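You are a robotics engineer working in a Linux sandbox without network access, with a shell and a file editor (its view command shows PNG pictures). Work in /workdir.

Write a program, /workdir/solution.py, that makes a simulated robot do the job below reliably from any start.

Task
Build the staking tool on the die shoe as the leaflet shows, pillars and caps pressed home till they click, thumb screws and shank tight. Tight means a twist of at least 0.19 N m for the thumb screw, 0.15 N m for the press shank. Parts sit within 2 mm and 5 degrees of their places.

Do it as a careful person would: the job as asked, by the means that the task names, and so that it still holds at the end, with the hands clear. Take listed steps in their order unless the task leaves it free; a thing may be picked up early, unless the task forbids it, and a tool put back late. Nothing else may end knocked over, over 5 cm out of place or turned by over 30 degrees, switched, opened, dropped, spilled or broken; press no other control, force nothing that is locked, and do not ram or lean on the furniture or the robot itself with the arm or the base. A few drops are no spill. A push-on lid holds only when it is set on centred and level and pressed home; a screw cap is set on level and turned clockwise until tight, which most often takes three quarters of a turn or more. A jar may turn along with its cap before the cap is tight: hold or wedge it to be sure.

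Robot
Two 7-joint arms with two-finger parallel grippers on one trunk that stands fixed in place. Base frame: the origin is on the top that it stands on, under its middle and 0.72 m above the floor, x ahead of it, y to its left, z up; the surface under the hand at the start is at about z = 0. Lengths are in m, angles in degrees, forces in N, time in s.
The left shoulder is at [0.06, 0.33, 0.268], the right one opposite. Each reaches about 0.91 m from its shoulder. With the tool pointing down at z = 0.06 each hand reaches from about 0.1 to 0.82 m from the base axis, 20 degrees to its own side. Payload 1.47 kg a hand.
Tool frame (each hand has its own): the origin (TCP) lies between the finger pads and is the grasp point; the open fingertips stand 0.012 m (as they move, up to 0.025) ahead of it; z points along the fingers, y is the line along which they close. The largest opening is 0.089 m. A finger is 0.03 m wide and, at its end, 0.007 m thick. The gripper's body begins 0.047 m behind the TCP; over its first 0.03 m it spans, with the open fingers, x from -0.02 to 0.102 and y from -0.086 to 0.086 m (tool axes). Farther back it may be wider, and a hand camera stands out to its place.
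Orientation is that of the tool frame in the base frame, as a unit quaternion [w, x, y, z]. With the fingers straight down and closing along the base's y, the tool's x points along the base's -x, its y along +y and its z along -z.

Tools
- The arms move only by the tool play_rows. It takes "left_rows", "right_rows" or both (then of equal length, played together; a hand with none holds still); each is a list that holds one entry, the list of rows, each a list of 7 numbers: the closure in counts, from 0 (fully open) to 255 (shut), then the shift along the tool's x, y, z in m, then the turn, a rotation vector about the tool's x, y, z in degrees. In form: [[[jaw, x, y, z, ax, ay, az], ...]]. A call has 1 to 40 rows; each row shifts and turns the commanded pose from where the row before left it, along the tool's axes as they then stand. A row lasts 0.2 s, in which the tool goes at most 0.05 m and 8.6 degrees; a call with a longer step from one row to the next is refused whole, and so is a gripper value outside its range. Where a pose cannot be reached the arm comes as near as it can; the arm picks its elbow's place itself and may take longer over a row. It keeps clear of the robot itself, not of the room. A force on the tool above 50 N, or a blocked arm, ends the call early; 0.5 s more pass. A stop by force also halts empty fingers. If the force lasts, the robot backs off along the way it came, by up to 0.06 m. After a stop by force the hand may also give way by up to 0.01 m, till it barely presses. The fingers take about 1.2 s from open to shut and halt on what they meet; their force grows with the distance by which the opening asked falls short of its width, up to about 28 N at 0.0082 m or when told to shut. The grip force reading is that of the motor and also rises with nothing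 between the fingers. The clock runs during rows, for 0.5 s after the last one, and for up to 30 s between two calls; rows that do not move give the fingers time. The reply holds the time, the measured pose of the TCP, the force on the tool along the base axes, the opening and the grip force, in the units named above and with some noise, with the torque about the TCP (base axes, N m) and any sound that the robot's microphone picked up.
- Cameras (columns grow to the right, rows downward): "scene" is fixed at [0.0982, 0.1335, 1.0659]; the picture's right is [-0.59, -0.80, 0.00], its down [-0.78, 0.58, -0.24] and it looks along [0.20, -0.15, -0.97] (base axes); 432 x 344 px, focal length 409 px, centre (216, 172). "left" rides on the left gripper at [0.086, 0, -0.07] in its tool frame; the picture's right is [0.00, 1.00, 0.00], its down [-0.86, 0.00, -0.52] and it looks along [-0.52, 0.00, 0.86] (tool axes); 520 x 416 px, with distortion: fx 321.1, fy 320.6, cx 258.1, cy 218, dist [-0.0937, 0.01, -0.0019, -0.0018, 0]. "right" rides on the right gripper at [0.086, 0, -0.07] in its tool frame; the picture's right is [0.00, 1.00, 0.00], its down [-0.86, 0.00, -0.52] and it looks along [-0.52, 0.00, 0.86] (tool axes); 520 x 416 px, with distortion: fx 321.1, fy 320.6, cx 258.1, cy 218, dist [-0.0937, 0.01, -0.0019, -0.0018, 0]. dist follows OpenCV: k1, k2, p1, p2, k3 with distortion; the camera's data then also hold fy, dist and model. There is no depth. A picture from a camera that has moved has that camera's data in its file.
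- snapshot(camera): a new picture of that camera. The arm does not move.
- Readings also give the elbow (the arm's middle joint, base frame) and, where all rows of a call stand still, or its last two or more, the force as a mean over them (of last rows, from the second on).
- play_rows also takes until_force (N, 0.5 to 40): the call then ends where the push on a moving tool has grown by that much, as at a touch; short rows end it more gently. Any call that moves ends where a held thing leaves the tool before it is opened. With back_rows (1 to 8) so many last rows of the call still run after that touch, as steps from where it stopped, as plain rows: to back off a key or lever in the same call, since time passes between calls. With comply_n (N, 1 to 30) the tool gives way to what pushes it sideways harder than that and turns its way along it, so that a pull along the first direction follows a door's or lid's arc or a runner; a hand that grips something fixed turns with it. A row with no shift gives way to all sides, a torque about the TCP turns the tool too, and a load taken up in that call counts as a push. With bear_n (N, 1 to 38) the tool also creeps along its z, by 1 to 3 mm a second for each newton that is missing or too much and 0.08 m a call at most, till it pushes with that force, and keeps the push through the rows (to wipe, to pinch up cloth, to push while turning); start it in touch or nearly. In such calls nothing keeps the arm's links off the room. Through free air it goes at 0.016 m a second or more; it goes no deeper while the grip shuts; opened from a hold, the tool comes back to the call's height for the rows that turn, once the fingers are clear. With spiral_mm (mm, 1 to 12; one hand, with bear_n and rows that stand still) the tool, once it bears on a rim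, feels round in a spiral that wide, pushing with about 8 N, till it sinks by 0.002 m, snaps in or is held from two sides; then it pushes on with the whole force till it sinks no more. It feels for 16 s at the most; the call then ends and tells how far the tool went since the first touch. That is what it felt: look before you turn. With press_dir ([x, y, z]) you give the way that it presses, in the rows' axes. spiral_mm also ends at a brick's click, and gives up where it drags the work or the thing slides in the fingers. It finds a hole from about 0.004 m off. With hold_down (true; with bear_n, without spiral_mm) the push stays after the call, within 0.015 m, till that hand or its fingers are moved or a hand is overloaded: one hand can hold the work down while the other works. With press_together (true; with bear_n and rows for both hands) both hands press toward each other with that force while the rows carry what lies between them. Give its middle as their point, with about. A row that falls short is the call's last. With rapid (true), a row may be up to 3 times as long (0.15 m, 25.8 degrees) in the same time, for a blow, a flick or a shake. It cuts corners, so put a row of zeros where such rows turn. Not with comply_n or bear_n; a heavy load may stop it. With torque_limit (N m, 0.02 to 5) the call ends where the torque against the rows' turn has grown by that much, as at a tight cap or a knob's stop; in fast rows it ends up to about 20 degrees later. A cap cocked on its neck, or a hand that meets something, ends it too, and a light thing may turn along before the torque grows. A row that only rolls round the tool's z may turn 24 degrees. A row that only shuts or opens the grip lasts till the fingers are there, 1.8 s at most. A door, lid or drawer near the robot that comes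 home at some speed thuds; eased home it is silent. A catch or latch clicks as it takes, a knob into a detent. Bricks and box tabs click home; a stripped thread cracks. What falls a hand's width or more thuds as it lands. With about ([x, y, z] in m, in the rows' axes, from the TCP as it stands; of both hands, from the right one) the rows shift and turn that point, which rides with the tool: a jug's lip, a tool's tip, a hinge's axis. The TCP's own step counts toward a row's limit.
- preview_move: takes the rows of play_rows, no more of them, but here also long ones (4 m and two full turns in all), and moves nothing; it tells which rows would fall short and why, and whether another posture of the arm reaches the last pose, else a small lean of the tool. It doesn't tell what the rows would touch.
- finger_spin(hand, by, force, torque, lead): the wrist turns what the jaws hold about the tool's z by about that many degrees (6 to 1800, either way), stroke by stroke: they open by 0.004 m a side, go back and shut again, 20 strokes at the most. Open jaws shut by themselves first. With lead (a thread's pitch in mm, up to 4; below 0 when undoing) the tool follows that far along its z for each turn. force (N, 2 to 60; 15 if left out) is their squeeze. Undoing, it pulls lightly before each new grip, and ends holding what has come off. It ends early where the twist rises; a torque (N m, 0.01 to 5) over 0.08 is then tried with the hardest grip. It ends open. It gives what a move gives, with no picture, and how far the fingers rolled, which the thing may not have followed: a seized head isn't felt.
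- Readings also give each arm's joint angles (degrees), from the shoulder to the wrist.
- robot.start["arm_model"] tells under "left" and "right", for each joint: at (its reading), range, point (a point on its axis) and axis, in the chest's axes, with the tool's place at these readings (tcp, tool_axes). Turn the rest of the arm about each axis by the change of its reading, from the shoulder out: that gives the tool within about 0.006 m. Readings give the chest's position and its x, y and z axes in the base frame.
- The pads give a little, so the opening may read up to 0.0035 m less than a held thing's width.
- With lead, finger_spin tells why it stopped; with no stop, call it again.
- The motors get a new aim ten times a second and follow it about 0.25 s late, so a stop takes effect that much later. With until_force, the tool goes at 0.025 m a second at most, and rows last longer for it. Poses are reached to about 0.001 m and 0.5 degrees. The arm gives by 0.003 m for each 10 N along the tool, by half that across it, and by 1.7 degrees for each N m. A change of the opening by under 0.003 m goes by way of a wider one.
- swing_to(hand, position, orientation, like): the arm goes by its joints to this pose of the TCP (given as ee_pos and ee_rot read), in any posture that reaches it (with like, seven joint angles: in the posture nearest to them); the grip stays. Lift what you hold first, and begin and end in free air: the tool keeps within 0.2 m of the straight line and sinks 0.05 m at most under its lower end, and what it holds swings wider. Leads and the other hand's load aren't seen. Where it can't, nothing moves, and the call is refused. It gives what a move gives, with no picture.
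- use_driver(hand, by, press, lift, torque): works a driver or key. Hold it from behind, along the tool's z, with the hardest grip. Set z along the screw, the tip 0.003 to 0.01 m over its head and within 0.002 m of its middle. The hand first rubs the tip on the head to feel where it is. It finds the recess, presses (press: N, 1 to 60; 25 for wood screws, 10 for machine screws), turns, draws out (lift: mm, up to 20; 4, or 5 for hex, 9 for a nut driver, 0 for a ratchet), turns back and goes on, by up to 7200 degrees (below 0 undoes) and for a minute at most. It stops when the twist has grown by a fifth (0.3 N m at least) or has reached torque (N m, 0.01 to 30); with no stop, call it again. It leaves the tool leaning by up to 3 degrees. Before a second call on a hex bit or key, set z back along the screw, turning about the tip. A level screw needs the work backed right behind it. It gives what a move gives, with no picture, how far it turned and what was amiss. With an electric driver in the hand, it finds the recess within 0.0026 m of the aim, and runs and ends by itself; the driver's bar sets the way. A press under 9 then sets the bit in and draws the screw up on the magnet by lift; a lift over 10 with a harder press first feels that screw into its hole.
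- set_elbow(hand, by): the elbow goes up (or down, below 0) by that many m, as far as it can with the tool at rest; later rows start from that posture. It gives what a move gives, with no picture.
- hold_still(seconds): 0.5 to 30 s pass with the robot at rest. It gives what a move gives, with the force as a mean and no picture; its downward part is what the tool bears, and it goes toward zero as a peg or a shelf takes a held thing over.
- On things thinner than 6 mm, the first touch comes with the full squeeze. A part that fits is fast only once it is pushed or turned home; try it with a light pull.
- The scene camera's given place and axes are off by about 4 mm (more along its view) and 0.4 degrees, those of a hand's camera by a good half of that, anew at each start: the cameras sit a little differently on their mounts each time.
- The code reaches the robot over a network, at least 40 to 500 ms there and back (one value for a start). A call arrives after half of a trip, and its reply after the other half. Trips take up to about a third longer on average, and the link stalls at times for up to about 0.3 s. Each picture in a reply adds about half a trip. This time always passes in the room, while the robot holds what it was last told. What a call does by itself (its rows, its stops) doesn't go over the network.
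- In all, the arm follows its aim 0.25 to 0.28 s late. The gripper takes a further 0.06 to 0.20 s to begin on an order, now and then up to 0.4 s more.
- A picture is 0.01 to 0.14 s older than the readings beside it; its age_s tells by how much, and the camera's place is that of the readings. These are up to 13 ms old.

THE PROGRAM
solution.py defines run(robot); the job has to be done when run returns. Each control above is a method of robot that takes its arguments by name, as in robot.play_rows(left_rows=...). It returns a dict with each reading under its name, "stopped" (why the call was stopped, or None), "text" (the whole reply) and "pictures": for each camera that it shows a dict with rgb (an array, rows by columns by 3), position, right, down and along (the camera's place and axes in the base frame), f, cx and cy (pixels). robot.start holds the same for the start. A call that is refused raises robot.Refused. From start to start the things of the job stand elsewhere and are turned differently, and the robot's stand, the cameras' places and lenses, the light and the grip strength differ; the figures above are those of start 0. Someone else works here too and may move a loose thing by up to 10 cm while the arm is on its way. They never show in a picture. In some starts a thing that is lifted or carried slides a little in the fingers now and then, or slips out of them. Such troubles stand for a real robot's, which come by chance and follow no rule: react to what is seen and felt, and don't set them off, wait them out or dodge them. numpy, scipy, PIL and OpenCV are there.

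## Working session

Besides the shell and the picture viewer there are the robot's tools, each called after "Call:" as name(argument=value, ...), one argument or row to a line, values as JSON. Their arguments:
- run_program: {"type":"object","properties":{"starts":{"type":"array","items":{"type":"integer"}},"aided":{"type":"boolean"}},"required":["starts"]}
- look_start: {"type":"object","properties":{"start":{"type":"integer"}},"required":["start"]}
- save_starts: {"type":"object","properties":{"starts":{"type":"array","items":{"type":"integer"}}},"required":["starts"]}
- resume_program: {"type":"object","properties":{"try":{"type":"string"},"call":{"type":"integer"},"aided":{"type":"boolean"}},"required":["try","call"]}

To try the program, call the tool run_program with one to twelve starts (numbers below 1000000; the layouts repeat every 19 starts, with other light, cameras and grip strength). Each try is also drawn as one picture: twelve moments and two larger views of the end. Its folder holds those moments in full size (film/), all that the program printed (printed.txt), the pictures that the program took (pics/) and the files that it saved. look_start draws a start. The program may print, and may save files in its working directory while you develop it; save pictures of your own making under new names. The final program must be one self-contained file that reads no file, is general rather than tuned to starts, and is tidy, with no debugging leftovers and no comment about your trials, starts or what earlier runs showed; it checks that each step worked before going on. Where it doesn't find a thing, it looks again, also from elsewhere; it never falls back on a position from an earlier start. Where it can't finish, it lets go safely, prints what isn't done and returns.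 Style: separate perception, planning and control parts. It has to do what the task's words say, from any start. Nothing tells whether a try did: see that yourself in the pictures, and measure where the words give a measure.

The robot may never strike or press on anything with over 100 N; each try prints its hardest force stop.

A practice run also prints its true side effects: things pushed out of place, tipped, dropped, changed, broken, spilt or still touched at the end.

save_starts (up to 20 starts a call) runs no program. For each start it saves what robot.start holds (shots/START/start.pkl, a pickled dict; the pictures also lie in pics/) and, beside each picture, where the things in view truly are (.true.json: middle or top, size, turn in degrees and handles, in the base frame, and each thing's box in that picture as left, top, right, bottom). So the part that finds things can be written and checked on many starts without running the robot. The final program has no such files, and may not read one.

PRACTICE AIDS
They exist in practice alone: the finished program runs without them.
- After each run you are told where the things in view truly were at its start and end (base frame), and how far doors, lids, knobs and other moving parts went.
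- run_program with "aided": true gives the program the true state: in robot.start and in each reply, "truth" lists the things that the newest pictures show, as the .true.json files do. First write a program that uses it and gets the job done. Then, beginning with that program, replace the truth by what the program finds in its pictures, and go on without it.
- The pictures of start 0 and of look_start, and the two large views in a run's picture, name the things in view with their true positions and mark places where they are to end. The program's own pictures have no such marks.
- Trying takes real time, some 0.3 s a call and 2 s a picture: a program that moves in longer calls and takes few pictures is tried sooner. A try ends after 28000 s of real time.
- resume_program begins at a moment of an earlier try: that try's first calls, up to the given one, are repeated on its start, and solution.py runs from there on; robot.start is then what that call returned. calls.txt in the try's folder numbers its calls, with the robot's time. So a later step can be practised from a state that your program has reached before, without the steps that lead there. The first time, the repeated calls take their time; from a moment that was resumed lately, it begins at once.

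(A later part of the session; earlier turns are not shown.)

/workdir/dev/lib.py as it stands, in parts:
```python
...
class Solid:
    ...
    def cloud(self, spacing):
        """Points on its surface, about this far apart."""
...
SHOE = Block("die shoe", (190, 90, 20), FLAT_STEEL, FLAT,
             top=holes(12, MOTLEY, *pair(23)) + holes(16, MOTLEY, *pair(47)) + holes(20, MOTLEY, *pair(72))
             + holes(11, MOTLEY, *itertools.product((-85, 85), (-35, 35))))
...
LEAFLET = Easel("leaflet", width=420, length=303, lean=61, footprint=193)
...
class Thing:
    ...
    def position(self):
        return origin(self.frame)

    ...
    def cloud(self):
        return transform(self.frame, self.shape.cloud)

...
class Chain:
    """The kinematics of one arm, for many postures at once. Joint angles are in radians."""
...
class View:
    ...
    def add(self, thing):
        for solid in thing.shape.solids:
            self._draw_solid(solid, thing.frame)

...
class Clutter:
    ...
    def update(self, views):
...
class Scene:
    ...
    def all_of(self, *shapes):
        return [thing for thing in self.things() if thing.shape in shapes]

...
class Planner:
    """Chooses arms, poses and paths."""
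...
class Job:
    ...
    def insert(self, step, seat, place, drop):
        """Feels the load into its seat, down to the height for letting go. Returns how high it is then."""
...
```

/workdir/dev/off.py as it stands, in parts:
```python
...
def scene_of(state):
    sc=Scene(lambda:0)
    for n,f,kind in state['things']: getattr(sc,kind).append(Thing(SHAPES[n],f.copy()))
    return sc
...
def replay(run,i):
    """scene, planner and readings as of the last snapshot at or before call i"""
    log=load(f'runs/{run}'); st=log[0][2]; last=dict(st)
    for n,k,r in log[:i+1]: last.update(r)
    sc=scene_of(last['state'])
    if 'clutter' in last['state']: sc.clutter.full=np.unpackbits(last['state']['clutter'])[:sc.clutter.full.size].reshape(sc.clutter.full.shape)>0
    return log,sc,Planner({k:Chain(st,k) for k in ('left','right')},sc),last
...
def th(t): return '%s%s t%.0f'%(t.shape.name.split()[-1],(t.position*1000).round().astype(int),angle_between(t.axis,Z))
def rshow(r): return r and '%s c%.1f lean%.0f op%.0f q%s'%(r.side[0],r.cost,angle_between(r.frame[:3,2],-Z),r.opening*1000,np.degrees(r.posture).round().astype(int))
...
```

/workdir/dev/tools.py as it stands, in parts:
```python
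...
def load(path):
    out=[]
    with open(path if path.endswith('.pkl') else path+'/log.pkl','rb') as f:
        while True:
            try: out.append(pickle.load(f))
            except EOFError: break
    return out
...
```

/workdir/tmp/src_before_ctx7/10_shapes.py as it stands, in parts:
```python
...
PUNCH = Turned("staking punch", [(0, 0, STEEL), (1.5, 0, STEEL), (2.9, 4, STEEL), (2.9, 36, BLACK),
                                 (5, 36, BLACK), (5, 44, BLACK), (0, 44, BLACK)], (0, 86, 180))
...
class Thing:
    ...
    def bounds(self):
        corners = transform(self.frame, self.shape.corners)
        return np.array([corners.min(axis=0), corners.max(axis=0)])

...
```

```bash
cd /workdir; cat dev/src/15_body* dev/src/40_control*; cat dev/off.py; cat tmp/c4.py tmp/c5.py
```

```text
# ==================================================================================================
# The robot's own shape
# ==================================================================================================

DOWN = pose(np.diag([-1.0, 1, -1]))
COLUMN_HEIGHT, ELBOW_HEIGHT = 0.318, 0.6
FULL_OPENING = 0.089
PAD_HALF_WIDTH, PAD_LENGTH = 14 * MM, 36 * MM
CAMERA_IN_TOOL = pose(np.array([[0, 1, 0], [-0.855, 0, -0.5187], [-0.5187, 0, 0.855]]).T, [0.086, 0, -0.07])


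def tip_reach(opening):
    """How far the fingertips stand ahead of the TCP; the linkage carries them forward as they shut."""
    return np.sqrt(0.055 ** 2 - (0.0355 - (FULL_OPENING - opening) / 2) ** 2) - 0.030


def hand_boxes(opening):
    """The hand as boxes in the tool frame, rows of (low corner, high corner), from the fingertips back.

    The hand is alike on both sides of its xz plane, so one finger stands for both.
    """
    inner, tip = opening / 2 / MM, tip_reach(opening) / MM
    return np.array([((-15, inner, tip - 12), (15, inner + 7, tip)),
                     ((-15, inner, tip - 38), (15, inner + 11, tip - 12)),
                     ((-16, inner, tip - 56), (16, inner + 19, tip - 38)),
                     ((-18, -inner, -80), (18, min(inner + 54, 87), tip - 54)),
                     ((-22, -56, -80), (36, 56, -47)), ((-40, -56, -160), (42, 56, -77)),
                     ((70, -17, -105), (116, 17, -62)), ((36, -17, -135), (100, 17, -95))]) * MM


def hand_corners(boxes):
    """The corners of each box, and of its mirror image."""
    corners = np.array([box_corners(*box.T) for box in boxes])
    return np.concatenate([corners, corners * [1, -1, 1]])


def trunk_solids(shoulders, height=COLUMN_HEIGHT):
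    """The columns at the shoulders, and the foot and bracket of the post between them."""
    columns = [np.vstack([ring(0.069, 0), ring(0.069, height)]) + shoulder * [1, 1, 0] for shoulder in shoulders]
    post = [np.vstack([ring(0.058, 0), ring(0.058, 0.06)]), box_corners((-0.1, 0.065), (-0.028, 0.028), (0.06, 0.105))]
    return [Solid(corners) for corners in columns + post]


class Chain:
    """The kinematics of one arm, for many postures at once. Joint angles are in radians."""

    LINK_RADII = np.array([0.075, 0.07, 0.055, 0.05])
    STRAIGHT_ELBOW = np.radians(23)
    AGILITY = np.array([1, 1, 0.35, 1, 1, 1, 1])

    def __init__(self, start, side):
        model, chest = start["arm_model"][side], np.array(start["chest position"])
        self.reference, self.limits = np.radians(model["at"]), np.radians(model["range"])
        self.pivots, self.axes = np.array(model["point"]) + chest, unit(np.array(model["axis"]))
        self.tool = pose(np.array(model["tool_axes"]).T, np.array(model["tcp"]) + chest)
        self.shoulder = self.pivots[1]
        self.crosses = np.cross(np.eye(3), self.axes[:, None])

    def forward(self, postures):
        """The tool's frames, and the joints' pivots and axes."""
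        angles = (postures - self.reference)[..., None, None]
        turns = np.eye(3) + np.sin(angles) * self.crosses + (1 - np.cos(angles)) * (self.crosses @ self.crosses)
        moves = pose(turns, self.pivots - (turns @ self.pivots[..., None])[..., 0])
        frames = np.stack(list(itertools.accumulate(np.moveaxis(moves, -3, 0), np.matmul)), axis=-3)
        pivots = (frames[..., :3, :3] @ self.pivots[..., None])[..., 0] + origin(frames)
        return frames[..., -1, :, :] @ self.tool, pivots, (frames[..., :3, :3] @ self.axes[..., None])[..., 0]

    def upright(self, frames):
        """Elbow-up postures that face the frames, from which to solve for them."""
        heading = transform(frames, -0.25 * Z[None])[:, 0] - self.shoulder
        postures = np.tile([0, 0, 0, 2, 0, 1.14, 0], (len(frames), 1))
        postures[:, 0] = np.arctan2(heading[:, 1], heading[:, 0]) * np.sign(self.axes[0, 2])
        tools, _, axes = self.forward(postures)
        error = Rotation.from_matrix(frames[:, :3, :3] @ np.swapaxes(tools[:, :3, :3], 1, 2)).as_quat(canonical=True)
        postures[:, 6] = 2 * np.arctan2((error[:, :3] * axes[:, 6]).sum(axis=1), error[:, 3])
        return postures

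    def solve(self, frames, postures):
        """Postures near the given ones that bring the tool to the frames, and whether they do."""
        for _ in range(30):
            tools, pivots, axes = self.forward(postures)
            turns = Rotation.from_matrix(frames[:, :3, :3] @ np.swapaxes(tools[:, :3, :3], 1, 2)).as_rotvec()
            misses = np.c_[origin(frames) - origin(tools), 0.3 * turns]
            if np.abs(misses).max() < 0.2 * MM:
                break
            slopes = np.dstack([np.cross(axes, origin(tools)[:, None] - pivots), 0.3 * axes]) * self.AGILITY[:, None]
            normal = np.swapaxes(slopes, 1, 2) @ slopes + 1e-4 * np.eye(6)
            steps = (slopes @ np.linalg.solve(normal, misses[..., None]))[..., 0] * self.AGILITY
            postures = postures + steps / np.maximum(1, np.abs(steps).max(axis=1, keepdims=True) / 0.25)
        return (postures + np.pi) % (2 * np.pi) - np.pi, np.abs(misses).max(axis=1) < MM

    def spine(self, postures):
        """Points along the arm from the shoulder to the back of the hand, joined by its links."""
        tool, pivots, _ = self.forward(postures)
        back = transform(tool, np.array([[0, 0, -0.26], [0, 0, -0.16]]))
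        return np.concatenate([pivots[..., [1, 3, 5], :], back], axis=-2)

    def links(self, posture):
        """The arm as solids."""
        ball = np.vstack([np.eye(3), -np.eye(3), unit(box_corners(*[(-1, 1)] * 3))])
        spine = self.spine(posture)
        return [Solid(np.vstack([a + radius * ball, b + radius * ball]))
                for a, b, radius in zip(spine, spine[1:], self.LINK_RADII)]



# ==================================================================================================
# Control
# ==================================================================================================

class Mishap(Exception):
    """Something went wrong from which the job may recover."""


class Dropped(Mishap):
    """The part has left the hand."""


class Link:
    """Passes calls to the robot, and keeps its latest readings and what it has heard."""

    def __init__(self, robot):
        self.robot, self.readings, self.sounds = robot, dict(robot.start), []
        self._last_call = time.monotonic()

    def keep_alive(self):
        """Breaks a long silence, so that the connection stays up while the program computes."""
        if time.monotonic() - self._last_call > 20:
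            self.call("hold_still", seconds=0.5)

    def call(self, control, **arguments):
        try:
            reply = getattr(self.robot, control)(**arguments)
        except self.robot.Refused as refusal:
            raise Mishap(f"the robot refused: {refusal}") from refusal
        self._last_call = time.monotonic()
        self.readings.update(reply)
        self.sounds += (reply.get("heard") or "").replace(",", " ").split()
        return reply


class Arm:
    """One arm with its gripper and camera. It keeps track of the pose that it was last told to take."""

    def __init__(self, link, side):
        self.link, self.side = link, side
        self.chain = Chain(link.readings, side)
        self.camera = Camera(link.readings["pictures"][side])
        self._aim, self._jaw = self._measured(), 0

    def _reading(self, name):
        return self.link.readings[f"{self.side}_{name}"]

    def _measured(self):
        w, x, y, z = self._reading("ee_rot")
        return pose(Rotation.from_quat([x, y, z, w]).as_matrix(), self._reading("ee_pos"))

    @property
    def frame(self):
        return shift(self.camera.bias) @ self._measured()

    @property
    def aim(self):
        return shift(self.camera.bias) @ self._aim

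    @property
    def posture(self):
        return np.radians(self._reading("joint angles"))

    @property
    def opening(self):
        return self._reading("opening")

    @property
    def holding(self):
        return self._jaw == 255 and self.opening > 2 * MM

    def solids(self):
        corners = transform(self.frame, hand_corners(hand_boxes(self.opening)))
        return self.chain.links(self.posture) + [Solid(box) for box in corners]

    def _check(self, reply):
        """Raises if a move was cut short, upon which the arm aims at where it is."""
        if reply["stopped"]:
            self._aim = self._measured()
            raise (Dropped if "left the tool" in reply["stopped"] else Mishap)(reply["stopped"])

    def _play(self, rows, **options):
        return self.link.call("play_rows", **{f"{self.side}_rows": [rows]}, **options)

    def _rows(self, goal, step):
        """The frames along the straight way to a goal, and the rows that lead from one to the next."""
        twist = twist_between(self._aim, shift(-self.camera.bias) @ goal)
        count = int(1 + max(np.linalg.norm(twist[:3]) / step, np.degrees(np.linalg.norm(twist[3:])) / 6))
        frames = nudge(self._aim, np.linspace(0 * twist, twist, count + 1))
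        steps = [twist_between(np.eye(4), inverse(a) @ b) for a, b in zip(frames, frames[1:])]
        return frames, [[self._jaw, *change[:3].tolist(), *np.degrees(change[3:]).tolist()] for change in steps]

    def can_move(self, goal):
        reply = self.link.call("preview_move", **{f"{self.side}_rows": [self._rows(goal, 0.04)[1]]})
        return "fall short" not in reply["text"]

    def move(self, goal, step=0.025, until_force=None):
        """Goes straight to a pose. Returns whether a touch of the given force ended the move early."""
        frames, rows = self._rows(goal, step)
        way = unit(origin(frames[-1]) - origin(frames[0]))
        for first in range(0, len(rows), 40):
            reply = self._play(rows[first:first + 40], **{"until_force": until_force} if until_force else {})
            if "as much as was asked" in (reply["stopped"] or ""):
                nearest = frames[np.linalg.norm(origin(frames) - origin(self._measured()), axis=1).argmin()]
                self._aim = shift(way * (way @ (origin(self._measured()) - origin(nearest)))) @ nearest
                return True
            self._check(reply)
        self._aim = frames[-1]
        return False

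    def rise(self, height):
        self.move(shift(height * Z) @ self.aim)

    def ease_up(self, height, force):
        """Lifts what sticks with a steady pull, for as long as it keeps coming. Returns whether it came up."""
        heights = [self.frame[2, 3]]
        while heights[-1] < heights[0] + height:
            if len(heights) > 12 and heights[-1] - heights[-12] < 0.4 * MM:
                return False
            self.rise((force + self._reading("force")[2]) * 0.2 * MM)
            self.link.call("hold_still", seconds=4)
            heights.append(self.frame[2, 3])
        return True

    def push(self, goal, force, step):
        """Goes on toward a pose while each touch still gives way. Returns whether it ends in touch."""
        while True:
            before = origin(self.aim)
            touched = self.move(goal, step, force)
            if not touched or np.linalg.norm(origin(self.aim) - before) < 0.8 * MM:
                return touched

    def swing(self, reach):
        """Goes to a nearby pose by the joints or, where the robot finds no way, in a straight line."""
        goal = shift(-self.camera.bias) @ reach.frame
        x, y, z, w = Rotation.from_matrix(goal[:3, :3]).as_quat().tolist()
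        try:
            reply = self.link.call("swing_to", hand=self.side, position=origin(goal).tolist(), orientation=[w, x, y, z],
                                   like=np.degrees(reach.posture).tolist())
        except Mishap:
            if not self.can_move(reach.frame):
                raise
            self.move(reach.frame)
        else:
            self._check(reply)
            self._aim = goal

    def set_opening(self, opening):
        """Moves the fingers; at 0 they squeeze what is between them."""
        jaw = int(np.clip(round(255 * (1 - opening / FULL_OPENING)), 0, 255))
        if jaw != self._jaw:
            self._jaw = jaw
            self._check(self._play([[jaw, 0, 0, 0, 0, 0, 0]]))

    def spin(self, degrees, lead, torque):
        """Turns a threaded part between the fingers, which end open. Returns whether it met the torque."""
        reply = self.link.call("finger_spin", hand=self.side, by=degrees, force=25, torque=torque,
                               lead=float(np.sign(degrees) * lead / MM))
        self._aim, self._jaw = self._measured(), int(255 * (1 - self.opening / FULL_OPENING))
        return "twist" in (reply["stopped"] or "")
import sys,time,pickle; sys.path.insert(0,'/workdir/dev')
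from lib import *
from tools import load,grid,save
np.set_printoptions(precision=2,suppress=True,linewidth=160)
def quat(q): return Rotation.from_quat([q[1],q[2],q[3],q[0]]).as_matrix()
def views_of(log,cams=None,sel=None):
    st=log[0][2]; ch={s:Chain(st,s) for s in ('left','right')}
    cams=cams or {s:Camera(st['pictures'][s]) for s in ch}
    trunk=trunk_solids(c.shoulder for c in ch.values())
    out=[]; last=st
    for i,(n,k,r) in enumerate(log):
        if 'left_ee_pos' in r or 'right_ee_pos' in r: last={**last,**r}
        if n=='snapshot' and k['camera']!='scene' and (sel is None or i in sel):
            sol=list(trunk)
            for s in ch:
                fr=shift(cams[s].bias)@pose(quat(last[s+'_ee_rot']),last[s+'_ee_pos'])
                sol+=ch[s].links(np.radians(last[s+'_joint angles']))+[Solid(b) for b in transform(fr,hand_corners(hand_boxes(last[s+'_opening'])))]
            v=View(r['pictures'][k['camera']],cams[k['camera']],sol); v.i=i; v.truth=r.get('truth',[]); v.last=last; v.side=k['camera']; v.state=r.get('state'); out.append(v)
    return out,cams
SHAPES={s.name:s for s in list(PARTS)+[SHOE,RACK,LEAFLET]}
def cams_at(log,i):
    st=log[0][2]; cams={s:Camera(st['pictures'][s]) for s in ('left','right')}
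    for n,k,r in log[:i]:
        if n=='snapshot': cams[k['camera']].balance(r['pictures'][k['camera']]['rgb'])
    state=[r['state'] for n,k,r in log[:i+1] if 'state' in r][-1]
    for s in cams: cams[s].mount,cams[s].bias=state['cams'][s]
    return cams
def scene_of(state):
    sc=Scene(lambda:0)
    for n,f,kind in state['things']: getattr(sc,kind).append(Thing(SHAPES[n],f.copy()))
    return sc
def overlay(v,things,scale=1,col=(255,0,255),shade=False):
    im=cv2.resize(v.image,None,fx=scale,fy=scale,interpolation=cv2.INTER_CUBIC)
    if shade:
        m=cv2.resize(((v.expected==MOTLEY)|(v.depth<0)).astype(np.uint8),im.shape[1::-1],interpolation=cv2.INTER_NEAREST)>0
        im[m]=(im[m]*0.7+np.array([60,0,60])).astype(np.uint8)
    for t in things:
        spun,_,seen=t.shape.face(t.frame[None],origin(v.frame))
        P=transform(spun[0],t.shape.edges.points)[seen[0]]
        uv,d=v.project(P)
        for (a,b),z in zip((uv+0.5)*scale-0.5,d):
            if z>0.03 and 0<=a<im.shape[1]-1 and 0<=b<im.shape[0]-1: im[int(round(b)),int(round(a))]=col
    return im
def crop(v,things,centre,half=0.04,out=260,**k):
    uv,d=v.project(np.array([centre])); h=half*FOCAL/d[0]; s=out/(2*h)
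    M=np.array([[s,0,out/2-s*uv[0,0]],[0,s,out/2-s*uv[0,1]]])
    im=cv2.warpAffine(v.image,M,(out,out),flags=cv2.INTER_CUBIC)
    for t in things:
        spun,_,seen=t.shape.face(t.frame[None],origin(v.frame))
        q,_=v.project(transform(spun[0],t.shape.edges.points)[seen[0]])
        for a,b in q@M[:,:2].T+M[:,2]:
            if 0<=a<out-1 and 0<=b<out-1: im[int(round(b)),int(round(a))]=(255,0,255)
    return im
def alltruth(log,name):
    return np.array(sorted({tuple(t['centre'])+(t['tilt'],t['yaw']) for n,k,r in log for t in r.get('truth',[]) if t['name']==name})).reshape(-1,5)
def replay(run,i):
    """scene, planner and readings as of the last snapshot at or before call i"""
    log=load(f'runs/{run}'); st=log[0][2]; last=dict(st)
    for n,k,r in log[:i+1]: last.update(r)
    sc=scene_of(last['state'])
    if 'clutter' in last['state']: sc.clutter.full=np.unpackbits(last['state']['clutter'])[:sc.clutter.full.size].reshape(sc.clutter.full.shape)>0
    return log,sc,Planner({k:Chain(st,k) for k in ('left','right')},sc),last
def reach_of(last,side): return Reach(0,side,pose(quat(last[side+'_ee_rot']),last[side+'_ee_pos']),np.radians(last[side+'_joint angles']),last[side+'_opening'])
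def th(t): return '%s%s t%.0f'%(t.shape.name.split()[-1],(t.position*1000).round().astype(int),angle_between(t.axis,Z))
def rshow(r): return r and '%s c%.1f lean%.0f op%.0f q%s'%(r.side[0],r.cost,angle_between(r.frame[:3,2],-Z),r.opening*1000,np.degrees(r.posture).round().astype(int))
def pshow(r): return r and 'cost %.1f grip c%.1f tip%s w%.0f drop%.1f | %s | %s'%(r.cost,r.grip.cost,(transform(r.grip.tool,tip_reach(r.grip.width)*Z[None])[0][[0,2]]*1000).round(1),r.grip.width*1000,r.drop*1000,rshow(r.pick),rshow(r.place))
import sys; sys.path.insert(0,'/workdir/dev')
from off import *
for run,i,shape,near in (('022_start6',471,PUNCH,(.372,-.077)),('022_start12',654,PUNCH,(.153,.324)),('014_start2',425,PUNCH,(.129,.251)),('022_start17',162,DOWEL,(.136,.265)),('014_start4',900,PUNCH,(.285,.084)),('014_start10',643,SCREW,(.257,.124))):
    log,sc,P,last=replay(run,i); del log
    part=min([t for t in sc.loose if t.shape is shape],key=lambda t:np.linalg.norm(t.position[:2]-near)); t=time.time()
    f=P.shove(part,{s:np.radians(last[s+'_joint angles']) for s in P.chains})
    print(run,th(part),part.axis,'%.0fs'%(time.time()-t), f and (rshow(f[0]),f[1]*1000,transform(f[0].frame,tip_reach(0)*Z[None])*1000,'x',f[0].frame[:3,0],'z',f[0].frame[:3,2]))
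import sys; sys.path.insert(0,'/workdir/dev')
from off import *
class J: pass
log,sc,P,last=replay('022_start17',162); j=J(); j.scene=sc; j.seat=lambda *a: Job.seat(j,*a)
part=min([t for t in sc.loose if t.shape is DOWEL],key=lambda t:np.linalg.norm(t.position[:2]-(.136,.265)))
plan=P.transfer(part,Job.berth(j,LOWER_STEPS[1]),'left'); print(pshow(plan))
for r in P.route(P.parks[plan.pick.side],plan.pick): print(rshow(r),origin(r.frame)*1000)
for r in P.route(plan.pick,plan.place,Thing(DOWEL,inverse(plan.grip.tool))): print(rshow(r),origin(r.frame)*1000)
log,sc,P,last=replay('022_start11',342)
for r in P.route(reach_of(last,'left'),P.parks['left']): print(rshow(r),origin(r.frame)*1000)
```

```bash
cd /workdir; echo ----; cat tmp/x_probe.py; echo ----; cat tmp/pr3.py; echo ---; cat dev/hook.py
```

```text
----
def _long(arm, goals, jaw=255):
    frames = [arm._aim] + list(goals)
    steps = [twist_between(np.eye(4), inverse(a) @ b) for a, b in zip(frames, frames[1:])]
    rows = [[jaw, *c[:3].tolist(), *np.degrees(c[3:]).tolist()] for c in steps]
    return _J['rec']._r.preview_move(**{arm.side + '_rows': [rows]})['text']


def experiment(job):
    cell, P = job.cell, job.planner
    out = []
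    for side, other in (('right', 'left'), ('left', 'right')):
        cell.park(cell.arms[other]); cell.park(cell.arms[side])
        arm = cell.arms[side]; sg = 1 if side == 'right' else -1
        cell.travel(P.readies[side]._replace(opening=0)); arm.move(P.readies[side].frame)
        arm.swing(P._beside_shoulder(side, (0.33, -0.33, 0.05), 135))
        base = cell.arms[other].chain.shoulder * [1, 1, 0]
        say('posture', other, np.degrees(cell.arms[other].posture), side, np.degrees(arm.posture))
        for az in range(-135, 31, 15):
            u = np.array([np.cos(np.radians(az)), sg * np.sin(np.radians(az)), 0])
            for h in (0.03, 0.1, 0.16, 0.2, 0.235, 0.27, 0.305, 0.34, 0.38, 0.42, 0.48, 0.56) if side == 'right' else (0.1, 0.27, 0.38):
                z = unit(-u - 0.9 * Z + 0.5 * sg * Y); y = unit(np.cross(Z, z)); x = np.cross(y, z)
                if x[2] < 0: x, y = -x, -y
                R = np.column_stack([x, y, z])
                goals = [pose(R, base + r * u + h * Z - tip_reach(0) * z) for r in np.arange(0.2, 0.019, -0.02)]
                try: text = _long(arm, goals)
                except Exception as e: text = 'EXC %s' % e
                out.append(('tip', side, az, h, np.array(goals), text, cell.arms[other].posture, arm.posture))
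        rng = np.random.default_rng(1)
        for own in (False, True) if side == 'right' else ():
            if own: arm.swing(P._beside_shoulder(side, (0.36, 0, 0.05), 180))
            centre = arm.chain.shoulder * [1, 1, 0] if own else base
            for n in range(700):
                az = np.radians(rng.uniform(-20, 90) if own else rng.uniform(-100, 20)); u = np.array([np.cos(az), np.sin(az), 0])
                lean = rng.uniform(0, 55); la = az + rng.normal() * 0.8
                R = turn(np.array([-np.sin(la), np.cos(la), 0]), lean) @ turn(Z, 180 + np.degrees(az) * own + (0 if own else 65) + rng.uniform(-140, 140)) @ DOWN
                h = rng.choice([0.03, 0.03, 0.14]); jaw = int(rng.choice([255, 190]))
                goals = [shift(centre + r * u + h * Z) @ R for r in np.arange(0.26, 0.039, -0.02)]
                try: text = _long(arm, goals, jaw)
                except Exception as e: text = 'EXC %s' % e
                out.append(('own' if own else 'cross', side, jaw, h, np.array(goals), text, cell.arms[other].posture, arm.posture))
        pickle.dump(out, open('probe.pkl', 'wb'))
----
import sys; sys.path.insert(0,'tmp')
from pr2 import *
for kind in ('own','cross'):
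    ps=[parse(d[5]) for d in D if d[0]==kind]; ps=[p for p in ps if p and p[0]>1 and 'meet' in p[1]]
    print(kind,np.percentile([p[2]*1000 for p in ps],[0,10,50,90,100]),np.percentile([p[3] for p in ps],[0,10,50,90,100]))
print([d[5] for d in D if d[0]=='own'][:3])
for kind in ('own','cross'):
  S=[s for s in samples((kind,)) if s[4]]; print(kind,len(S))
  sh=CH['right' if kind=='own' else 'left'].shoulder; rows=[]
  for s in S:
    P,I=boxpts(s[1]); W=transform(s[0],P); r=np.linalg.norm(W[:,:2]-sh[:2],axis=1)
    per=np.array([r[I==i].min() for i in range(8)]); k=r.argmin()
    sp=CH['right'].spine(s[-1]); L=np.linspace(sp[1:-1],sp[2:],9); lr=np.where(L[...,2]<0.33,np.linalg.norm(L[...,:2]-sh[:2],axis=-1),1).min(0)
    rows.append((I[k],r[k],W[k,2],s[1],np.degrees(s[-1][3]),lr.min(),angle_between(s[0][:3,2],-Z),*P[k]))
  R=np.array(rows)
  for i in range(8):
    for lo,hi in ((0,.025),(.025,.1),(.1,.16),(.16,.4)):
        m=(R[:,0]==i)&(R[:,2]>=lo)&(R[:,2]<hi)
        if m.sum()>3: print(' box',i,'z',lo,hi,m.sum(),np.percentile(R[m,1]*1000,[0,10,50,90,100]).round(0),'links',np.percentile(R[m,5]*1000,[0,50]).round(0))
---
# ---- development tracing -------------------------------------------------------------------------
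import sys, pickle, time, traceback, os, resource
np.set_printoptions(precision=1, suppress=True, linewidth=200)
_J = {}


class Rec:
    def __init__(s, robot):
        s._r = robot; s.start = robot.start; s.Refused = robot.Refused; s.n = 0; s.t = 0; s.truth = []
        s._f = open('log.pkl', 'wb'); s._dump('start', {}, robot.start)

    def _dump(s, n, k, rep):
        pickle.dump((n, k, rep), s._f); s._f.flush()

    def __getattr__(s, n):
        f = getattr(s._r, n)

        def g(**k):
            try: rep = f(**k)
            except s.Refused as e: say('      REFUSED', n, e, np.array(k.get('position', 0)) * 1000, np.array(k.get('like', 0)), 'from', np.degrees(_J['job'].cell.arms[k.get('hand', 'left')].posture)); raise
            s.n += 1; s.t = rep.get('time_s', s.t); out = dict(rep)
            if n == 'snapshot':
                s.truth = rep.get('truth', []); j = _J['job']; sc = j.scene
                out['state'] = dict(things=[(t.shape.name, t.frame.copy(), kind) for kind in ('fixtures', 'built', 'loose') for t in getattr(sc, kind)],
                                    cams={a.side: (a.camera.mount.copy(), a.camera.bias.copy()) for a in j.cell.arms.values()},
                                    clutter=np.packbits(sc.clutter.full), load=j.load and (j.load.shape.name, j.load.frame.copy()))
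            if rep.get('heard'): say('      heard', rep['heard'])
            if any('out of reach' in key for key in rep): say('      OUT OF REACH', n)
            if n == 'finger_spin': say('      spin', k['by'], rep['stopped'], rep.get('fingers rolled'), 'z %.1f' % (rep[k['hand'] + '_ee_pos'][2] * 1000), 'w', rep[k['hand'] + '_opening'])
            s._dump(n, k, out); return rep
        return g


def say(*a):
    r = _J['rec']; print('[%d %.0fs c%.0f]' % (r.n, r.t, time.process_time()), *a)


def _vs(shape, frame):
    ts = [t for t in _J['rec'].truth if t['name'] == shape.name]
    if not ts: return ''
    t = min(ts, key=lambda t: np.linalg.norm(np.array(t['centre']) - origin(frame)))
    return 'est-true %s tilt %.0f/%s' % ((origin(frame) - t['centre']) * 1000, angle_between(frame[:3, 2], Z), t['tilt'])


def _wrap(cls, name, show):
    f = getattr(cls, name)

    def g(*a, **k):
        r = f(*a, **k)
        try: text = show(r, *a, **k)
        except Exception as e: text = 'show failed %r' % e
        if text: say('   ', name, text)
        return r
    setattr(cls, name, g)


def _reach(r): return '%s c%.1f lean%.0f op%.0f q%s' % (r.side[0], r.cost, angle_between(r.frame[:3, 2], -Z), r.opening * 1000, np.degrees(r.posture).round().astype(int))
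def _th(t): return '%s%s t%.0f' % (t.shape.name.split()[-1], (t.position[:3] * 1000).round().astype(int), angle_between(t.axis, Z))
_wrap(Scene, 'find_fixtures', lambda r, s, v: ' '.join(_th(t) + ' y%.1f' % np.degrees(np.arctan2(t.frame[1, 0], t.frame[0, 0])) for t in s.fixtures))
_wrap(Scene, 'calibrate', lambda r, s, v: ' '.join(_th(t) for t in s.fixtures) + str([np.r_[twist_between(np.eye(4), a.camera.mount), a.camera.bias] * np.repeat([1000, 57.3, 1000], 3) for a in _J['job'].cell.arms.values()]))
_wrap(Scene, 'take_stock', lambda r, s, v, w, reg: '%d views: ' % len(v) + ' '.join(_th(t) for t in s.loose if t.shape in w))
_wrap(Scene, 'relocate', lambda r, s, p, v: '%s moved %s %s' % (_th(p), r and round(r * 1000, 1), _vs(p.shape, p.frame)))
_wrap(Scene, 'settle', lambda r, s, t, v, f, reach: '%s m%.2f q%.2f d%s r%.1f %s' % (t.shape.name.split()[-1], r.merit, r.quality, (origin(r.frame) - t.position) * 1000, angle_between(r.frame[:3, 2], t.axis), _vs(t.shape, r.frame)))
_wrap(Scene, 'track', lambda r, s, t, v, f: '%s q%.2f d%s r%.1f %s' % (t.shape.name.split()[-1], r.quality, (origin(r.frame) - t.position) * 1000, angle_between(r.frame[:3, 2], t.axis), _vs(t.shape, r.frame)))
_wrap(Planner, 'transfer', lambda r, s, p, b, a, *x: r and 'cost %.1f grip c%.1f tip%s drop%.1f | %s | %s' % (r.cost, r.grip.cost, transform(r.grip.tool, tip_reach(r.grip.width) * Z[None])[0][[0, 2]] * 1000, r.drop * 1000, _reach(r.pick), _reach(r.place)) or 'NONE')
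_wrap(Planner, 'shove', lambda r, s, p, po: r and '%s stroke %s' % (_reach(r[0]), r[1] * 1000) or 'NONE')
_wrap(Job, 'pick', lambda r, s, p, plan: 'opening %.1f of %.1f' % (s.cell.arm.opening * 1000, plan.grip.width * 1000))
_wrap(Arm, 'push', lambda r, s, goal, *a: 'touched %s short by %.1f F%s' % (r, (s.aim[2, 3] - goal[2, 3]) * 1000, np.array(s._reading('force'))))
_wrap(Job, 'insert', lambda r, *a: 'height %.1f' % (r * 1000))
_wrap(Job, 'press', lambda r, s, p, f, *a: 'force %s ok %s height %.1f' % (f, r, (s.cell.arm.frame[2, 3] - 0.03 - tip_reach(s.cell.arm.opening) - p.bounds()[1, 2]) * 1000))
_wrap(Job, 'measure_backing', lambda r, s: 'off %.1f' % (r * 1000))


def _resume(robot):
    """RESUME = (run, call, tasks done): the job as it stood at that call of that run"""
    run, call, done = RESUME
    log = []
    with open('/workdir/runs/%s/log.pkl' % run, 'rb') as f:
        while len(log) <= call: log.append(pickle.load(f))
    start = dict(log[0][2]); start.update({k: v for k, v in robot.start.items() if k != 'pictures'})
    start['arm_model'], start['chest position'] = log[0][2]['arm_model'], log[0][2]['chest position']
    rec = _J['rec'] = Rec(type('R', (), {'start': start, 'Refused': robot.Refused, '__getattr__': lambda s, n: getattr(robot, n)})())
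    job = _J['job'] = Job(rec)
    for n, k, r in log:
        if n == 'snapshot': job.cell.arms[k['camera']].camera.balance(r['pictures'][k['camera']]['rgb']); state = r['state']; job.cell.arm = job.cell.arms[k['camera']]
    shapes = {s.name: s for s in list(PARTS) + [SHOE, RACK, LEAFLET]}
    for n, f, kind in state['things']: getattr(job.scene, kind).append(Thing(shapes[n], f.copy()))
    for side, arm in job.cell.arms.items():
        arm.camera.mount, arm.camera.bias = state['cams'][side]
        arm._jaw = 255 if start[side + '_finger_force'] > 15 else int(255 * (1 - arm.opening / FULL_OPENING))
    full = job.scene.clutter.full
    if 'clutter' in state: full[:] = np.unpackbits(state['clutter'])[:full.size].reshape(full.shape) > 0
    if state.get('load'): job.load = Thing(shapes[state['load'][0]], state['load'][1])
    for (task, step), thing in zip([t for t in job.tasks if t[0].__name__ == 'fit'], job.scene.built): job.fitted[step] = thing
    del job.tasks[:done]
    job.explore = lambda: None
    return job


def run(robot):
    real = sys.stdout
    sys.stdout = open('out.txt', 'w', buffering=1)
    if 'RESUME' in globals(): job = _resume(robot)
    else: _J['rec'] = Rec(robot); job = _J['job'] = Job(_J['rec'])
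    try:
        globals().get('experiment', lambda job: job.run())(job)
    except Exception:
        traceback.print_exc(file=sys.stdout); traceback.print_exc(limit=-2, file=real)
    say('end; rss MB', resource.getrusage(resource.RUSAGE_SELF).ru_maxrss // 1024)
    sys.stdout = real
    print('left', len(job.tasks), 'troubles', open('out.txt').read().count('Trouble'))
```

```bash
cd /workdir; export OMP_NUM_THREADS=1 OPENBLAS_NUM_THREADS=1; ls runs | tr '\n' ' '; cat > tmp/near.py <<'E'
import json,glob,numpy as np
for s in range(19):
    T={}
    for f in glob.glob(f'shots/{s}/pics/*.true.json'):
        d=json.load(open(f)); d=d if isinstance(d,list) else d.get('things',d)
        for t in d: T[(t['name'],tuple(np.round(t['centre'],3)))]=t
    sh=[t for t in T.values() if 'shoe' in t['name']]
    if not sh: print(s,'no shoe'); continue
    sh=sh[0]; a=np.radians(sh['yaw']); R=np.array([[np.cos(a),np.sin(a)],[-np.sin(a),np.cos(a)]])
    out=[]
    for t in T.values():
        if t is sh or t['name'] in('leaflet',) or 'rack' in t['name']: continue
        p=R@(np.array(t['centre'][:2])-sh['centre'][:2]); g=np.linalg.norm(np.maximum(np.abs(p)-np.array(sh['size'][:2])/2,0))
        c=min(np.linalg.norm(np.array(t['centre'][:2])-[0.06,y]) for y in(.33,-.33))
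        if g<0.06 or c<0.13: out.append('%s %s g%.0f c%.0f t%s'%(t['name'].split()[-1],(np.array(t['centre'])*1000).round().astype(int),g*1000,c*1000,t.get('tilt')))
    print(s,len(T),(np.array(sh['centre'][:2])*1000).round(),sh['yaw'],'|',' ; '.join(out))
E
python tmp/near.py
```

```text
002_start1 003_start0 004_start0 005_start0 006_start0 007_start1 007_start16 007_start2 007_start3 007_start5 007_start6 008_start0 008_start16 008_start2 008_start5 008_start6 009_start2 009_start3 010_start1 010_start2 010_start3 010_start4 010_start5 011_start0 011_start1 011_start17 011_start5 012_start0 012_start1 012_start17 012_start2 012_start5 012_start6 013_start0 013_start1 013_start17 013_start2 013_start5 014_start0 014_start1 014_start10 014_start12 014_start17 014_start2 014_start3 014_start4 015_start12 015_start2 016_start17 017_start17 018_start17 019_start17 020_start17 021_start17 022_start11 022_start12 022_start13 022_start17 022_start6 022_start7 022_start8 022_start9 023_start12 023_start14 023_start15 023_start16 023_start17 023_start18 023_start3 023_start6 024_start16 025_start16 0 no shoe
1 no shoe
2 no shoe
3 no shoe
4 no shoe
5 no shoe
6 no shoe
7 no shoe
8 no shoe
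9 no shoe
10 no shoe
11 no shoe
12 no shoe
13 no shoe
14 no shoe
15 no shoe
16 no shoe
17 no shoe
18 no shoe
```

```bash
cd /workdir; python - <<'E'
import json,glob
f=sorted(glob.glob('shots/6/**/*.true.json',recursive=True)); print(f)
d=json.load(open(f[0])); print(json.dumps(d)[:900])
E
```

```text
['shots/6/pics/000_left.true.json', 'shots/6/pics/000_right.true.json', 'shots/6/pics/000_scene.true.json']
{"time_s": 0.0, "things": [{"name": "anvil block", "centre": [0.348, -0.227, 0.008], "size": [0.068, 0.04, 0.016], "yaw": 61.0, "tilt": 0, "foot_top_z": [0.0, 0.016]}, {"name": "punch plate", "centre": [0.4, -0.365, 0.006], "size": [0.176, 0.044, 0.012], "yaw": -172.0, "tilt": 0, "foot_top_z": [0.0, 0.012]}, {"name": "backing plate", "centre": [0.136, -0.187, 0.008], "size": [0.096, 0.044, 0.016], "yaw": -147.0, "tilt": 0, "foot_top_z": [0.0, 0.016]}, {"name": "dowel pin", "centre": [0.455, 0.162, 0.015], "size": [0.008, 0.008, 0.03], "yaw": 127.0, "tilt": 0, "foot_top_z": [0.0, 0.03], "box": [249, 145, 257, 159]}, {"name": "stop post", "centre": [0.469, -0.137, 0.029], "size": [0.015, 0.015, 0.058], "yaw": 159.0, "tilt": 0, "foot_top_z": [0.0, 0.058], "box": [-28, 159, -8, 179]}, {"name": "die spring", "centre": [0.505, -0.261, 0.024], "size": [0.026, 0.025, 0.048], "yaw": 21.0, "tilt":
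```

```bash
cd /workdir; sed -i "s/T\[(t\['name'\],tuple(np.round(t\['centre'\],3)))\]=t/T[(t['name'],tuple(np.round(t['centre'],3)))]=t/" tmp/near.py; python - <<'E'
import json,glob
names=set()
for f in glob.glob('/workdir/shots/*/pics/*.true.json'):
    for t in json.load(open(f))['things']: names.add(t['name'])
print(names)
E
cat dev/tools.py | head -30
```

```text
{'left click button', 'guide pillar', 'staking punch', 'leaflet', 'stop post', 'die spring', 'backing plate', 'press shank', 'pillar cap', 'anvil block', 'punch plate', 'thumb screw', 'dowel pin'}
import pickle, numpy as np, cv2, json, glob, os
def load(path):
    out=[]
    with open(path if path.endswith('.pkl') else path+'/log.pkl','rb') as f:
        while True:
            try: out.append(pickle.load(f))
            except EOFError: break
    return out
def pics(log):
    return [(i,c,p) for i,(n,k,r) in enumerate(log) for c,p in r.get('pictures',{}).items()]
def proj(p,X):
    R=np.array([p['right'],p['down'],p['along']]); c=(np.asarray(X)-p['position'])@R.T
    x=c[...,0]/c[...,2]; y=c[...,1]/c[...,2]
    k1,k2,p1,p2,_=p.get('dist',np.zeros(5)); r=x*x+y*y; g=1+k1*r+k2*r*r
    return np.stack([p['f']*(x*g+2*p1*x*y+p2*(r+2*x*x))+p['cx'],p.get('fy',p['f'])*(y*g+p1*(r+2*y*y)+2*p2*x*y)+p['cy']],-1)
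def ortho(p,c,z,w,h,res,yaw=0):
    a=np.radians(yaw); ex=np.array([np.cos(a),np.sin(a),0]); ey=np.array([-np.sin(a),np.cos(a),0])
    u,v=np.meshgrid(np.arange(-w/2,w/2,res),np.arange(-h/2,h/2,res))
    X=np.array([c[0],c[1],z])-u[...,None]*ey-v[...,None]*ex
    q=proj(p,X).astype(np.float32)
    return cv2.remap(p['rgb'],q[...,0],q[...,1],cv2.INTER_CUBIC)
def save(path,rgb): cv2.imwrite(path,np.ascontiguousarray(rgb[:,:,::-1]))
def grid(ims,cols):
    ims=list(ims)
    h=max(i.shape[0] for i in ims); w=max(i.shape[1] for i in ims)
    ims=[cv2.copyMakeBorder(i,0,h-i.shape[0],0,w-i.shape[1],0) for i in ims]
    while len(ims)%cols: ims.append(ims[0]*0)
    return np.vstack([np.hstack(ims[r:r+cols]) for r in range(0,len(ims),cols)])
def plane(p,o,eu,ev,ur,vr,res,gridmm=10,gain=1.0):
    """Picture p seen on the plane o+u*eu+v*ev (v up), with a grid."""
```

```bash
cd /workdir; export OMP_NUM_THREADS=1 OPENBLAS_NUM_THREADS=1; cat > tmp/first.py <<'E'
import sys; sys.path.insert(0,'/workdir/dev')
from off import *
RUN={0:'014',1:'014',2:'014',4:'014',10:'014',5:'013',**{s:'023' for s in (3,6,12,14,15,16,17,18)},**{s:'022' for s in (7,8,9,11,13)}}
out={}
for s in range(19):
    with open(f'runs/{RUN[s]}_start{s}/log.pkl','rb') as f:
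        st=pickle.load(f)[2]; last=dict(st); st={k:v for k,v in st.items() if k!='pictures'}
        while True:
            try: n,k,r=pickle.load(f)
            except EOFError: break
            last.update(r)
            if 'state' in r and sum(t[2]=='loose' for t in r['state']['things'])>10: break
    out[s]=(st,{k:v for k,v in last.items() if k!='pictures'})
pickle.dump(out,open('tmp/first.pkl','wb'))
E
python tmp/first.py; cat >> dev/off.py <<'E'
def first(s):
    st,last=pickle.load(open('/workdir/tmp/first.pkl','rb'))[s]; sc=scene_of(last['state'])
    if 'clutter' in last['state']: sc.clutter.full=np.unpackbits(last['state']['clutter'])[:sc.clutter.full.size].reshape(sc.clutter.full.shape)>0
    return sc,Planner({k:Chain(st,k) for k in ('left','right')},sc),last
E
cat > tmp/near.py <<'E'
import sys; sys.path.insert(0,'/workdir/dev')
from off import *
for s in range(19):
    sc,P,last=first(s); sh=sc.all_of(SHOE)[0]; tr=cKDTree(sh.cloud()[:,:2]); out=[]
    for t in sc.loose:
        g=tr.query(t.cloud()[:,:2])[0].min(); c=min(np.linalg.norm(t.position[:2]-[0.06,y]) for y in(.33,-.33))
        if g<0.05 or c<0.13: out.append('%s g%.0f c%.0f'%(th(t),g*1000,c*1000))
    print(s,len(sc.loose),' '.join(th(f) for f in sc.fixtures if f.shape is not LEAFLET),'|',' ; '.join(out))
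E
python tmp/near.py
```

```text
0 18 rack[368 201  10] t0 shoe[318 -50  10] t0 | block[424  -8   8] t0 g24 c486 ; post[ 416 -142   29] t0 g47 c403
1 18 rack[367 450  10] t0 shoe[317 200  10] t0 | plate[379  35   8] t0 g23 c434 ; screw[376 253  20] t0 g2 c325
2 18 rack[368 300  10] t0 shoe[318  50  10] t0 | block[219  -8   8] t0 g16 c359 ; cap[351 -76   8] t0 g18 c387 ; punch[376  81   4] t86 g4 c402 ; punch[128 250   4] t86 g157 c105
3 18 rack[268 401  10] t0 shoe[218 151  10] t0 | plate[97 83  8] t0 g25 c249 ; block[346 174   8] t0 g44 c326 ; post[143 164  29] t0 g23 c186 ; shank[296 137  13] t90 g6 c305 ; pin[133 252  15] t0 g37 c106
4 18 rack[318 349  10] t0 shoe[268  99  10] t0 | shank[352 150  13] t90 g11 c343 ; punch[358 189   4] t86 g23 c330
5 18 rack[318 400  10] t0 shoe[268 149  10] t0 | screw[179 298  20] t0 g58 c124 ; screw[269 268   9] t72 g2 c218 ; cap[345  87   8] t0 g20 c375
6 18 rack[367 200  10] t0 shoe[317 -50  10] t0 | block[ 347 -226    8] t0 g42 c305 ; screw[233  84  20] t0 g43 c301 ; screw[ 309 -154   20] t0 g1 c305 ; punch[371 -77   4] t86 g2 c401
7 18 rack[369 300  10] t0 shoe[319  50  10] t0 | block[215 -10   8] t0 g28 c356 ; post[237 109  29] t0 g30 c284
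8 18 rack[318 150  10] t0 shoe[ 268 -100   10] t0 | plate[ 136 -433    8] t0 g202 c128 ; block[ 171 -264    8] t0 g65 c129 ; cap[ 182 -190    8] t0 g29 c186 ; pillar[227 -94  12] t90 g0 c289 ; punch[346 -78   4] t86 g15 c381
9 18 rack[367 201  10] t0 shoe[317 -50  10] t0 | spring[ 172 -315   24] t0 g185 c113 ; screw[237  50  20] t0 g25 c331 ; screw[ 406 -107   20] t0 g32 c411 ; punch[401  63   4] t86 g27 c433
10 18 rack[319 250  10] t0 shoe[268   0  10] t0 | spring[  83 -224   24] t0 g178 c109 ; screw[212 102  20] t0 g2 c274 ; post[ 86 205  29] t0 g170 c128 ; cap[351 104   8] t0 g27 c369 ; shank[ 285 -149   28] t0 g42 c289
11 18 rack[318 350  10] t0 shoe[268 100  10] t0 | plate[164 -72   8] t0 g47 c278 ; plate[391 -89   6] t0 g48 c410 ; screw[165  30  20] t0 g46 c318 ; screw[173 182  20] t0 g39 c186 ; post[341 140  29] t0 g21 c339 ; post[355  41  29] t0 g35 c413 ; pin[344 186  15] t0 g27 c318
12 17 rack[318 350  10] t0 shoe[268 100  10] t0 | screw[205  47  20] t0 g6 c318 ; screw[215 181  20] t0 g1 c215 ; post[363 138  29] t0 g43 c359 ; punch[153 324   4] t86 g132 c93 ; punch[151 181   4] t86 g49 c175
13 18 rack[368 300  10] t0 shoe[318  50  10] t0 | plate[445  -3   8] t0 g31 c505 ; screw[243  16  20] t0 g18 c364 ; post[258 193  29] t0 g44 c240 ; pillar[277  40  12] t90 g0 c363Traceback (most recent call last):
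  File "/workdir/tmp/near.py", line 4, in <module>
    sc,P,last=first(s); sh=sc.all_of(SHOE)[0]; tr=cKDTree(sh.cloud()[:,:2]); out=[]
              ~~~~~^^^
  File "/workdir/dev/off.py", line 68, in first
    st,last=pickle.load(open('/workdir/tmp/first.pkl','rb'))[s]; sc=scene_of(last['state'])
                                                                             ~~~~^^^^^^^^^
KeyError: 'state'
```

```bash
cd /workdir; export OMP_NUM_THREADS=1 OPENBLAS_NUM_THREADS=1; sed -i 's/for s in range(19):/for s in range(15,19):/' tmp/near.py; python tmp/near.py; python - <<'E'
import sys; sys.path.insert(0,'/workdir/dev')
from off import *
for s in (18,12,2,6):
    sc,P,last=first(s); print(s,[ (th(t),t.axis) for t in sc.loose if t.shape is PUNCH],[(f.bounds()*1000).round() for f in sc.fixtures if f.shape is not LEAFLET])
log,sc,P,last=replay('023_start18',522); print([ (th(t),t.axis) for t in sc.loose if t.shape is PUNCH])
for k in ('left','right'): print(rshow(P.parks[k]),rshow(P.readies[k]))
E
sed -n '/^class Solid/,/^class /p' dev/src/10_shapes.py | head -60; grep -n "^PUNCH\|^SCREW\|^DOWEL" -A2 dev/src/10_shapes.py
```

```text
15 18 rack[368 301  10] t0 shoe[318  50  10] t0 | plate[441  43   8] t0 g26 c477 ; spring[384 -86  24] t0 g34 c405 ; block[ 296 -126    8] t0 g46 c312 ; screw[418 154  20] t0 g44 c399 ; pin[265 158  15] t0 g11 c268
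16 18 rack[368 100  10] t0 shoe[ 318 -150   10] t0 | plate[ 394 -308    6] t0 g47 c335 ; spring[ 224 -108   24] t0 g36 c276 ; screw[ 254 -235   20] t0 g7 c216 ; punch[ 401 -142    4] t86 g21 c389
17 18 rack[317 401  10] t0 shoe[267 150  10] t0 | post[326 102  29] t0 g7 c351 ; shank[317  30  28] t0 g13 c395 ; punch[361 214   4] t86 g28 c323 ; punch[183 284   4] t86 g43 c132 ; pin[136 265  15] t0 g85 c100
18 17 rack[267 351  10] t0 shoe[217 100  10] t0 | plate[314  36   8] t0 g22 c388 ; screw[305 224  20] t0 g40 c267 ; cap[117 102   8] t0 g44 c235 ; punch[222 224   4] t86 g11 c194
18 [('punch[222 224   4] t86', array([-0.78, -0.62,  0.07])), ('punch[332 531   4] t86', array([-0.8 , -0.59,  0.07]))] [array([[187., 238.,   0.],
       [347., 463.,  20.]]), array([[172.,   5.,   0.],
       [262., 195.,  20.]])]
12 [('punch[153 324   4] t86', array([0.34, 0.94, 0.07])), ('punch[151 181   4] t86', array([0.97, 0.24, 0.07]))] [array([[238., 237.,   0.],
       [398., 462.,  20.]]), array([[223.,   5.,   0.],
       [313., 195.,  20.]])]
2 [('punch[376  81   4] t86', array([0.34, 0.94, 0.07])), ('punch[128 250   4] t86', array([ 0.94, -0.34,  0.07]))] [array([[288., 187.,   0.],
       [448., 412.,  20.]]), array([[273., -45.,   0.],
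       [363., 145.,  20.]])]
6 [('punch[371 -77   4] t86', array([0.25, 0.96, 0.07])), ('punch[410 336   4] t86', array([-0.39, -0.92,  0.07]))] [array([[287.,  88.,   0.],
       [447., 313.,  20.]]), array([[ 272., -145.,    0.],
       [ 362.,   45.,   20.]])]
[('punch[222 224   4] t86', array([-0.78, -0.62,  0.07])), ('punch[332 531   4] t86', array([-0.8 , -0.59,  0.07]))]
l c0.0 lean0 op89 q[-66   3   0  94   0  83 -96] l c0.0 lean0 op89 q[  0 -23   0 125   0  78 -30]
r c0.0 lean0 op89 q[-66   3   0  94   0  83 -96] r c0.0 lean0 op89 q[  0 -23   0 125   0  78 -30]
class Solid:
    """A convex body of one colour."""

    def __init__(self, corners, colour=MOTLEY):
        self.corners, self.colour = corners, colour
        self.planes = np.unique(ConvexHull(corners).equations.round(6), axis=0)

    def depth_of(self, points):
        """How far inside it each point lies."""
        return -(points @ self.planes[:, :3].T + self.planes[:, 3]).max(axis=1)

    def cloud(self, spacing):
        """Points on its surface, about this far apart."""
        low, high = self.corners.min(axis=0), self.corners.max(axis=0)
        steps = [np.linspace(a, b, 2 + int((b - a) / spacing)) for a, b in zip(low, high)]
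        points = np.stack(np.meshgrid(*steps), axis=-1).reshape(-1, 3)
        heights = points @ self.planes[:, :3].T + self.planes[:, 3]
        points = points - heights.max(axis=1)[:, None] * self.planes[heights.argmax(axis=1), :3]
        return points[(np.abs(heights.max(axis=1)) < 0.6 * spacing) & (self.depth_of(points) > -MM)]


class Shape:
224:DOWEL = Turned("dowel pin", [(0, 0, STEEL), (3, 0, STEEL), (4, 1.5, STEEL), (4, 28.5, STEEL),
225-                             (3, 30, STEEL), (0, 30, STEEL)], (0, 90), reversible=True)
226-POST = Turned("stop post", [(0, 0, STEEL), (5.9, 0, STEEL), (5.9, 43.5, YELLOW), (6.9, 43.5, YELLOW),
--
232:PUNCH = Turned("staking punch", [(0, 0, STEEL), (1.5, 0, STEEL), (2.9, 4, STEEL), (2.9, 36, BLACK),
233-                                 (5, 36, BLACK), (5, 44, BLACK), (0, 44, BLACK)], (0, 86, 180))
234:SCREW = Turned("thumb screw", [(0, 0, STEEL), (2.8, 0, STEEL), (2.8, 21, GOLD), (6, 21, GOLD), (6, 29.5, GOLD),
235-                               (11.6, 29.5, GOLD), (11.6, 39, GOLD), (0, 39, GOLD)], (0, 72, 90, 180))
236-SHANK = Turned("press shank", [(0, 0, STEEL), (5, 0, STEEL), (5, 7, STEEL), (12.5, 7, STEEL),
```

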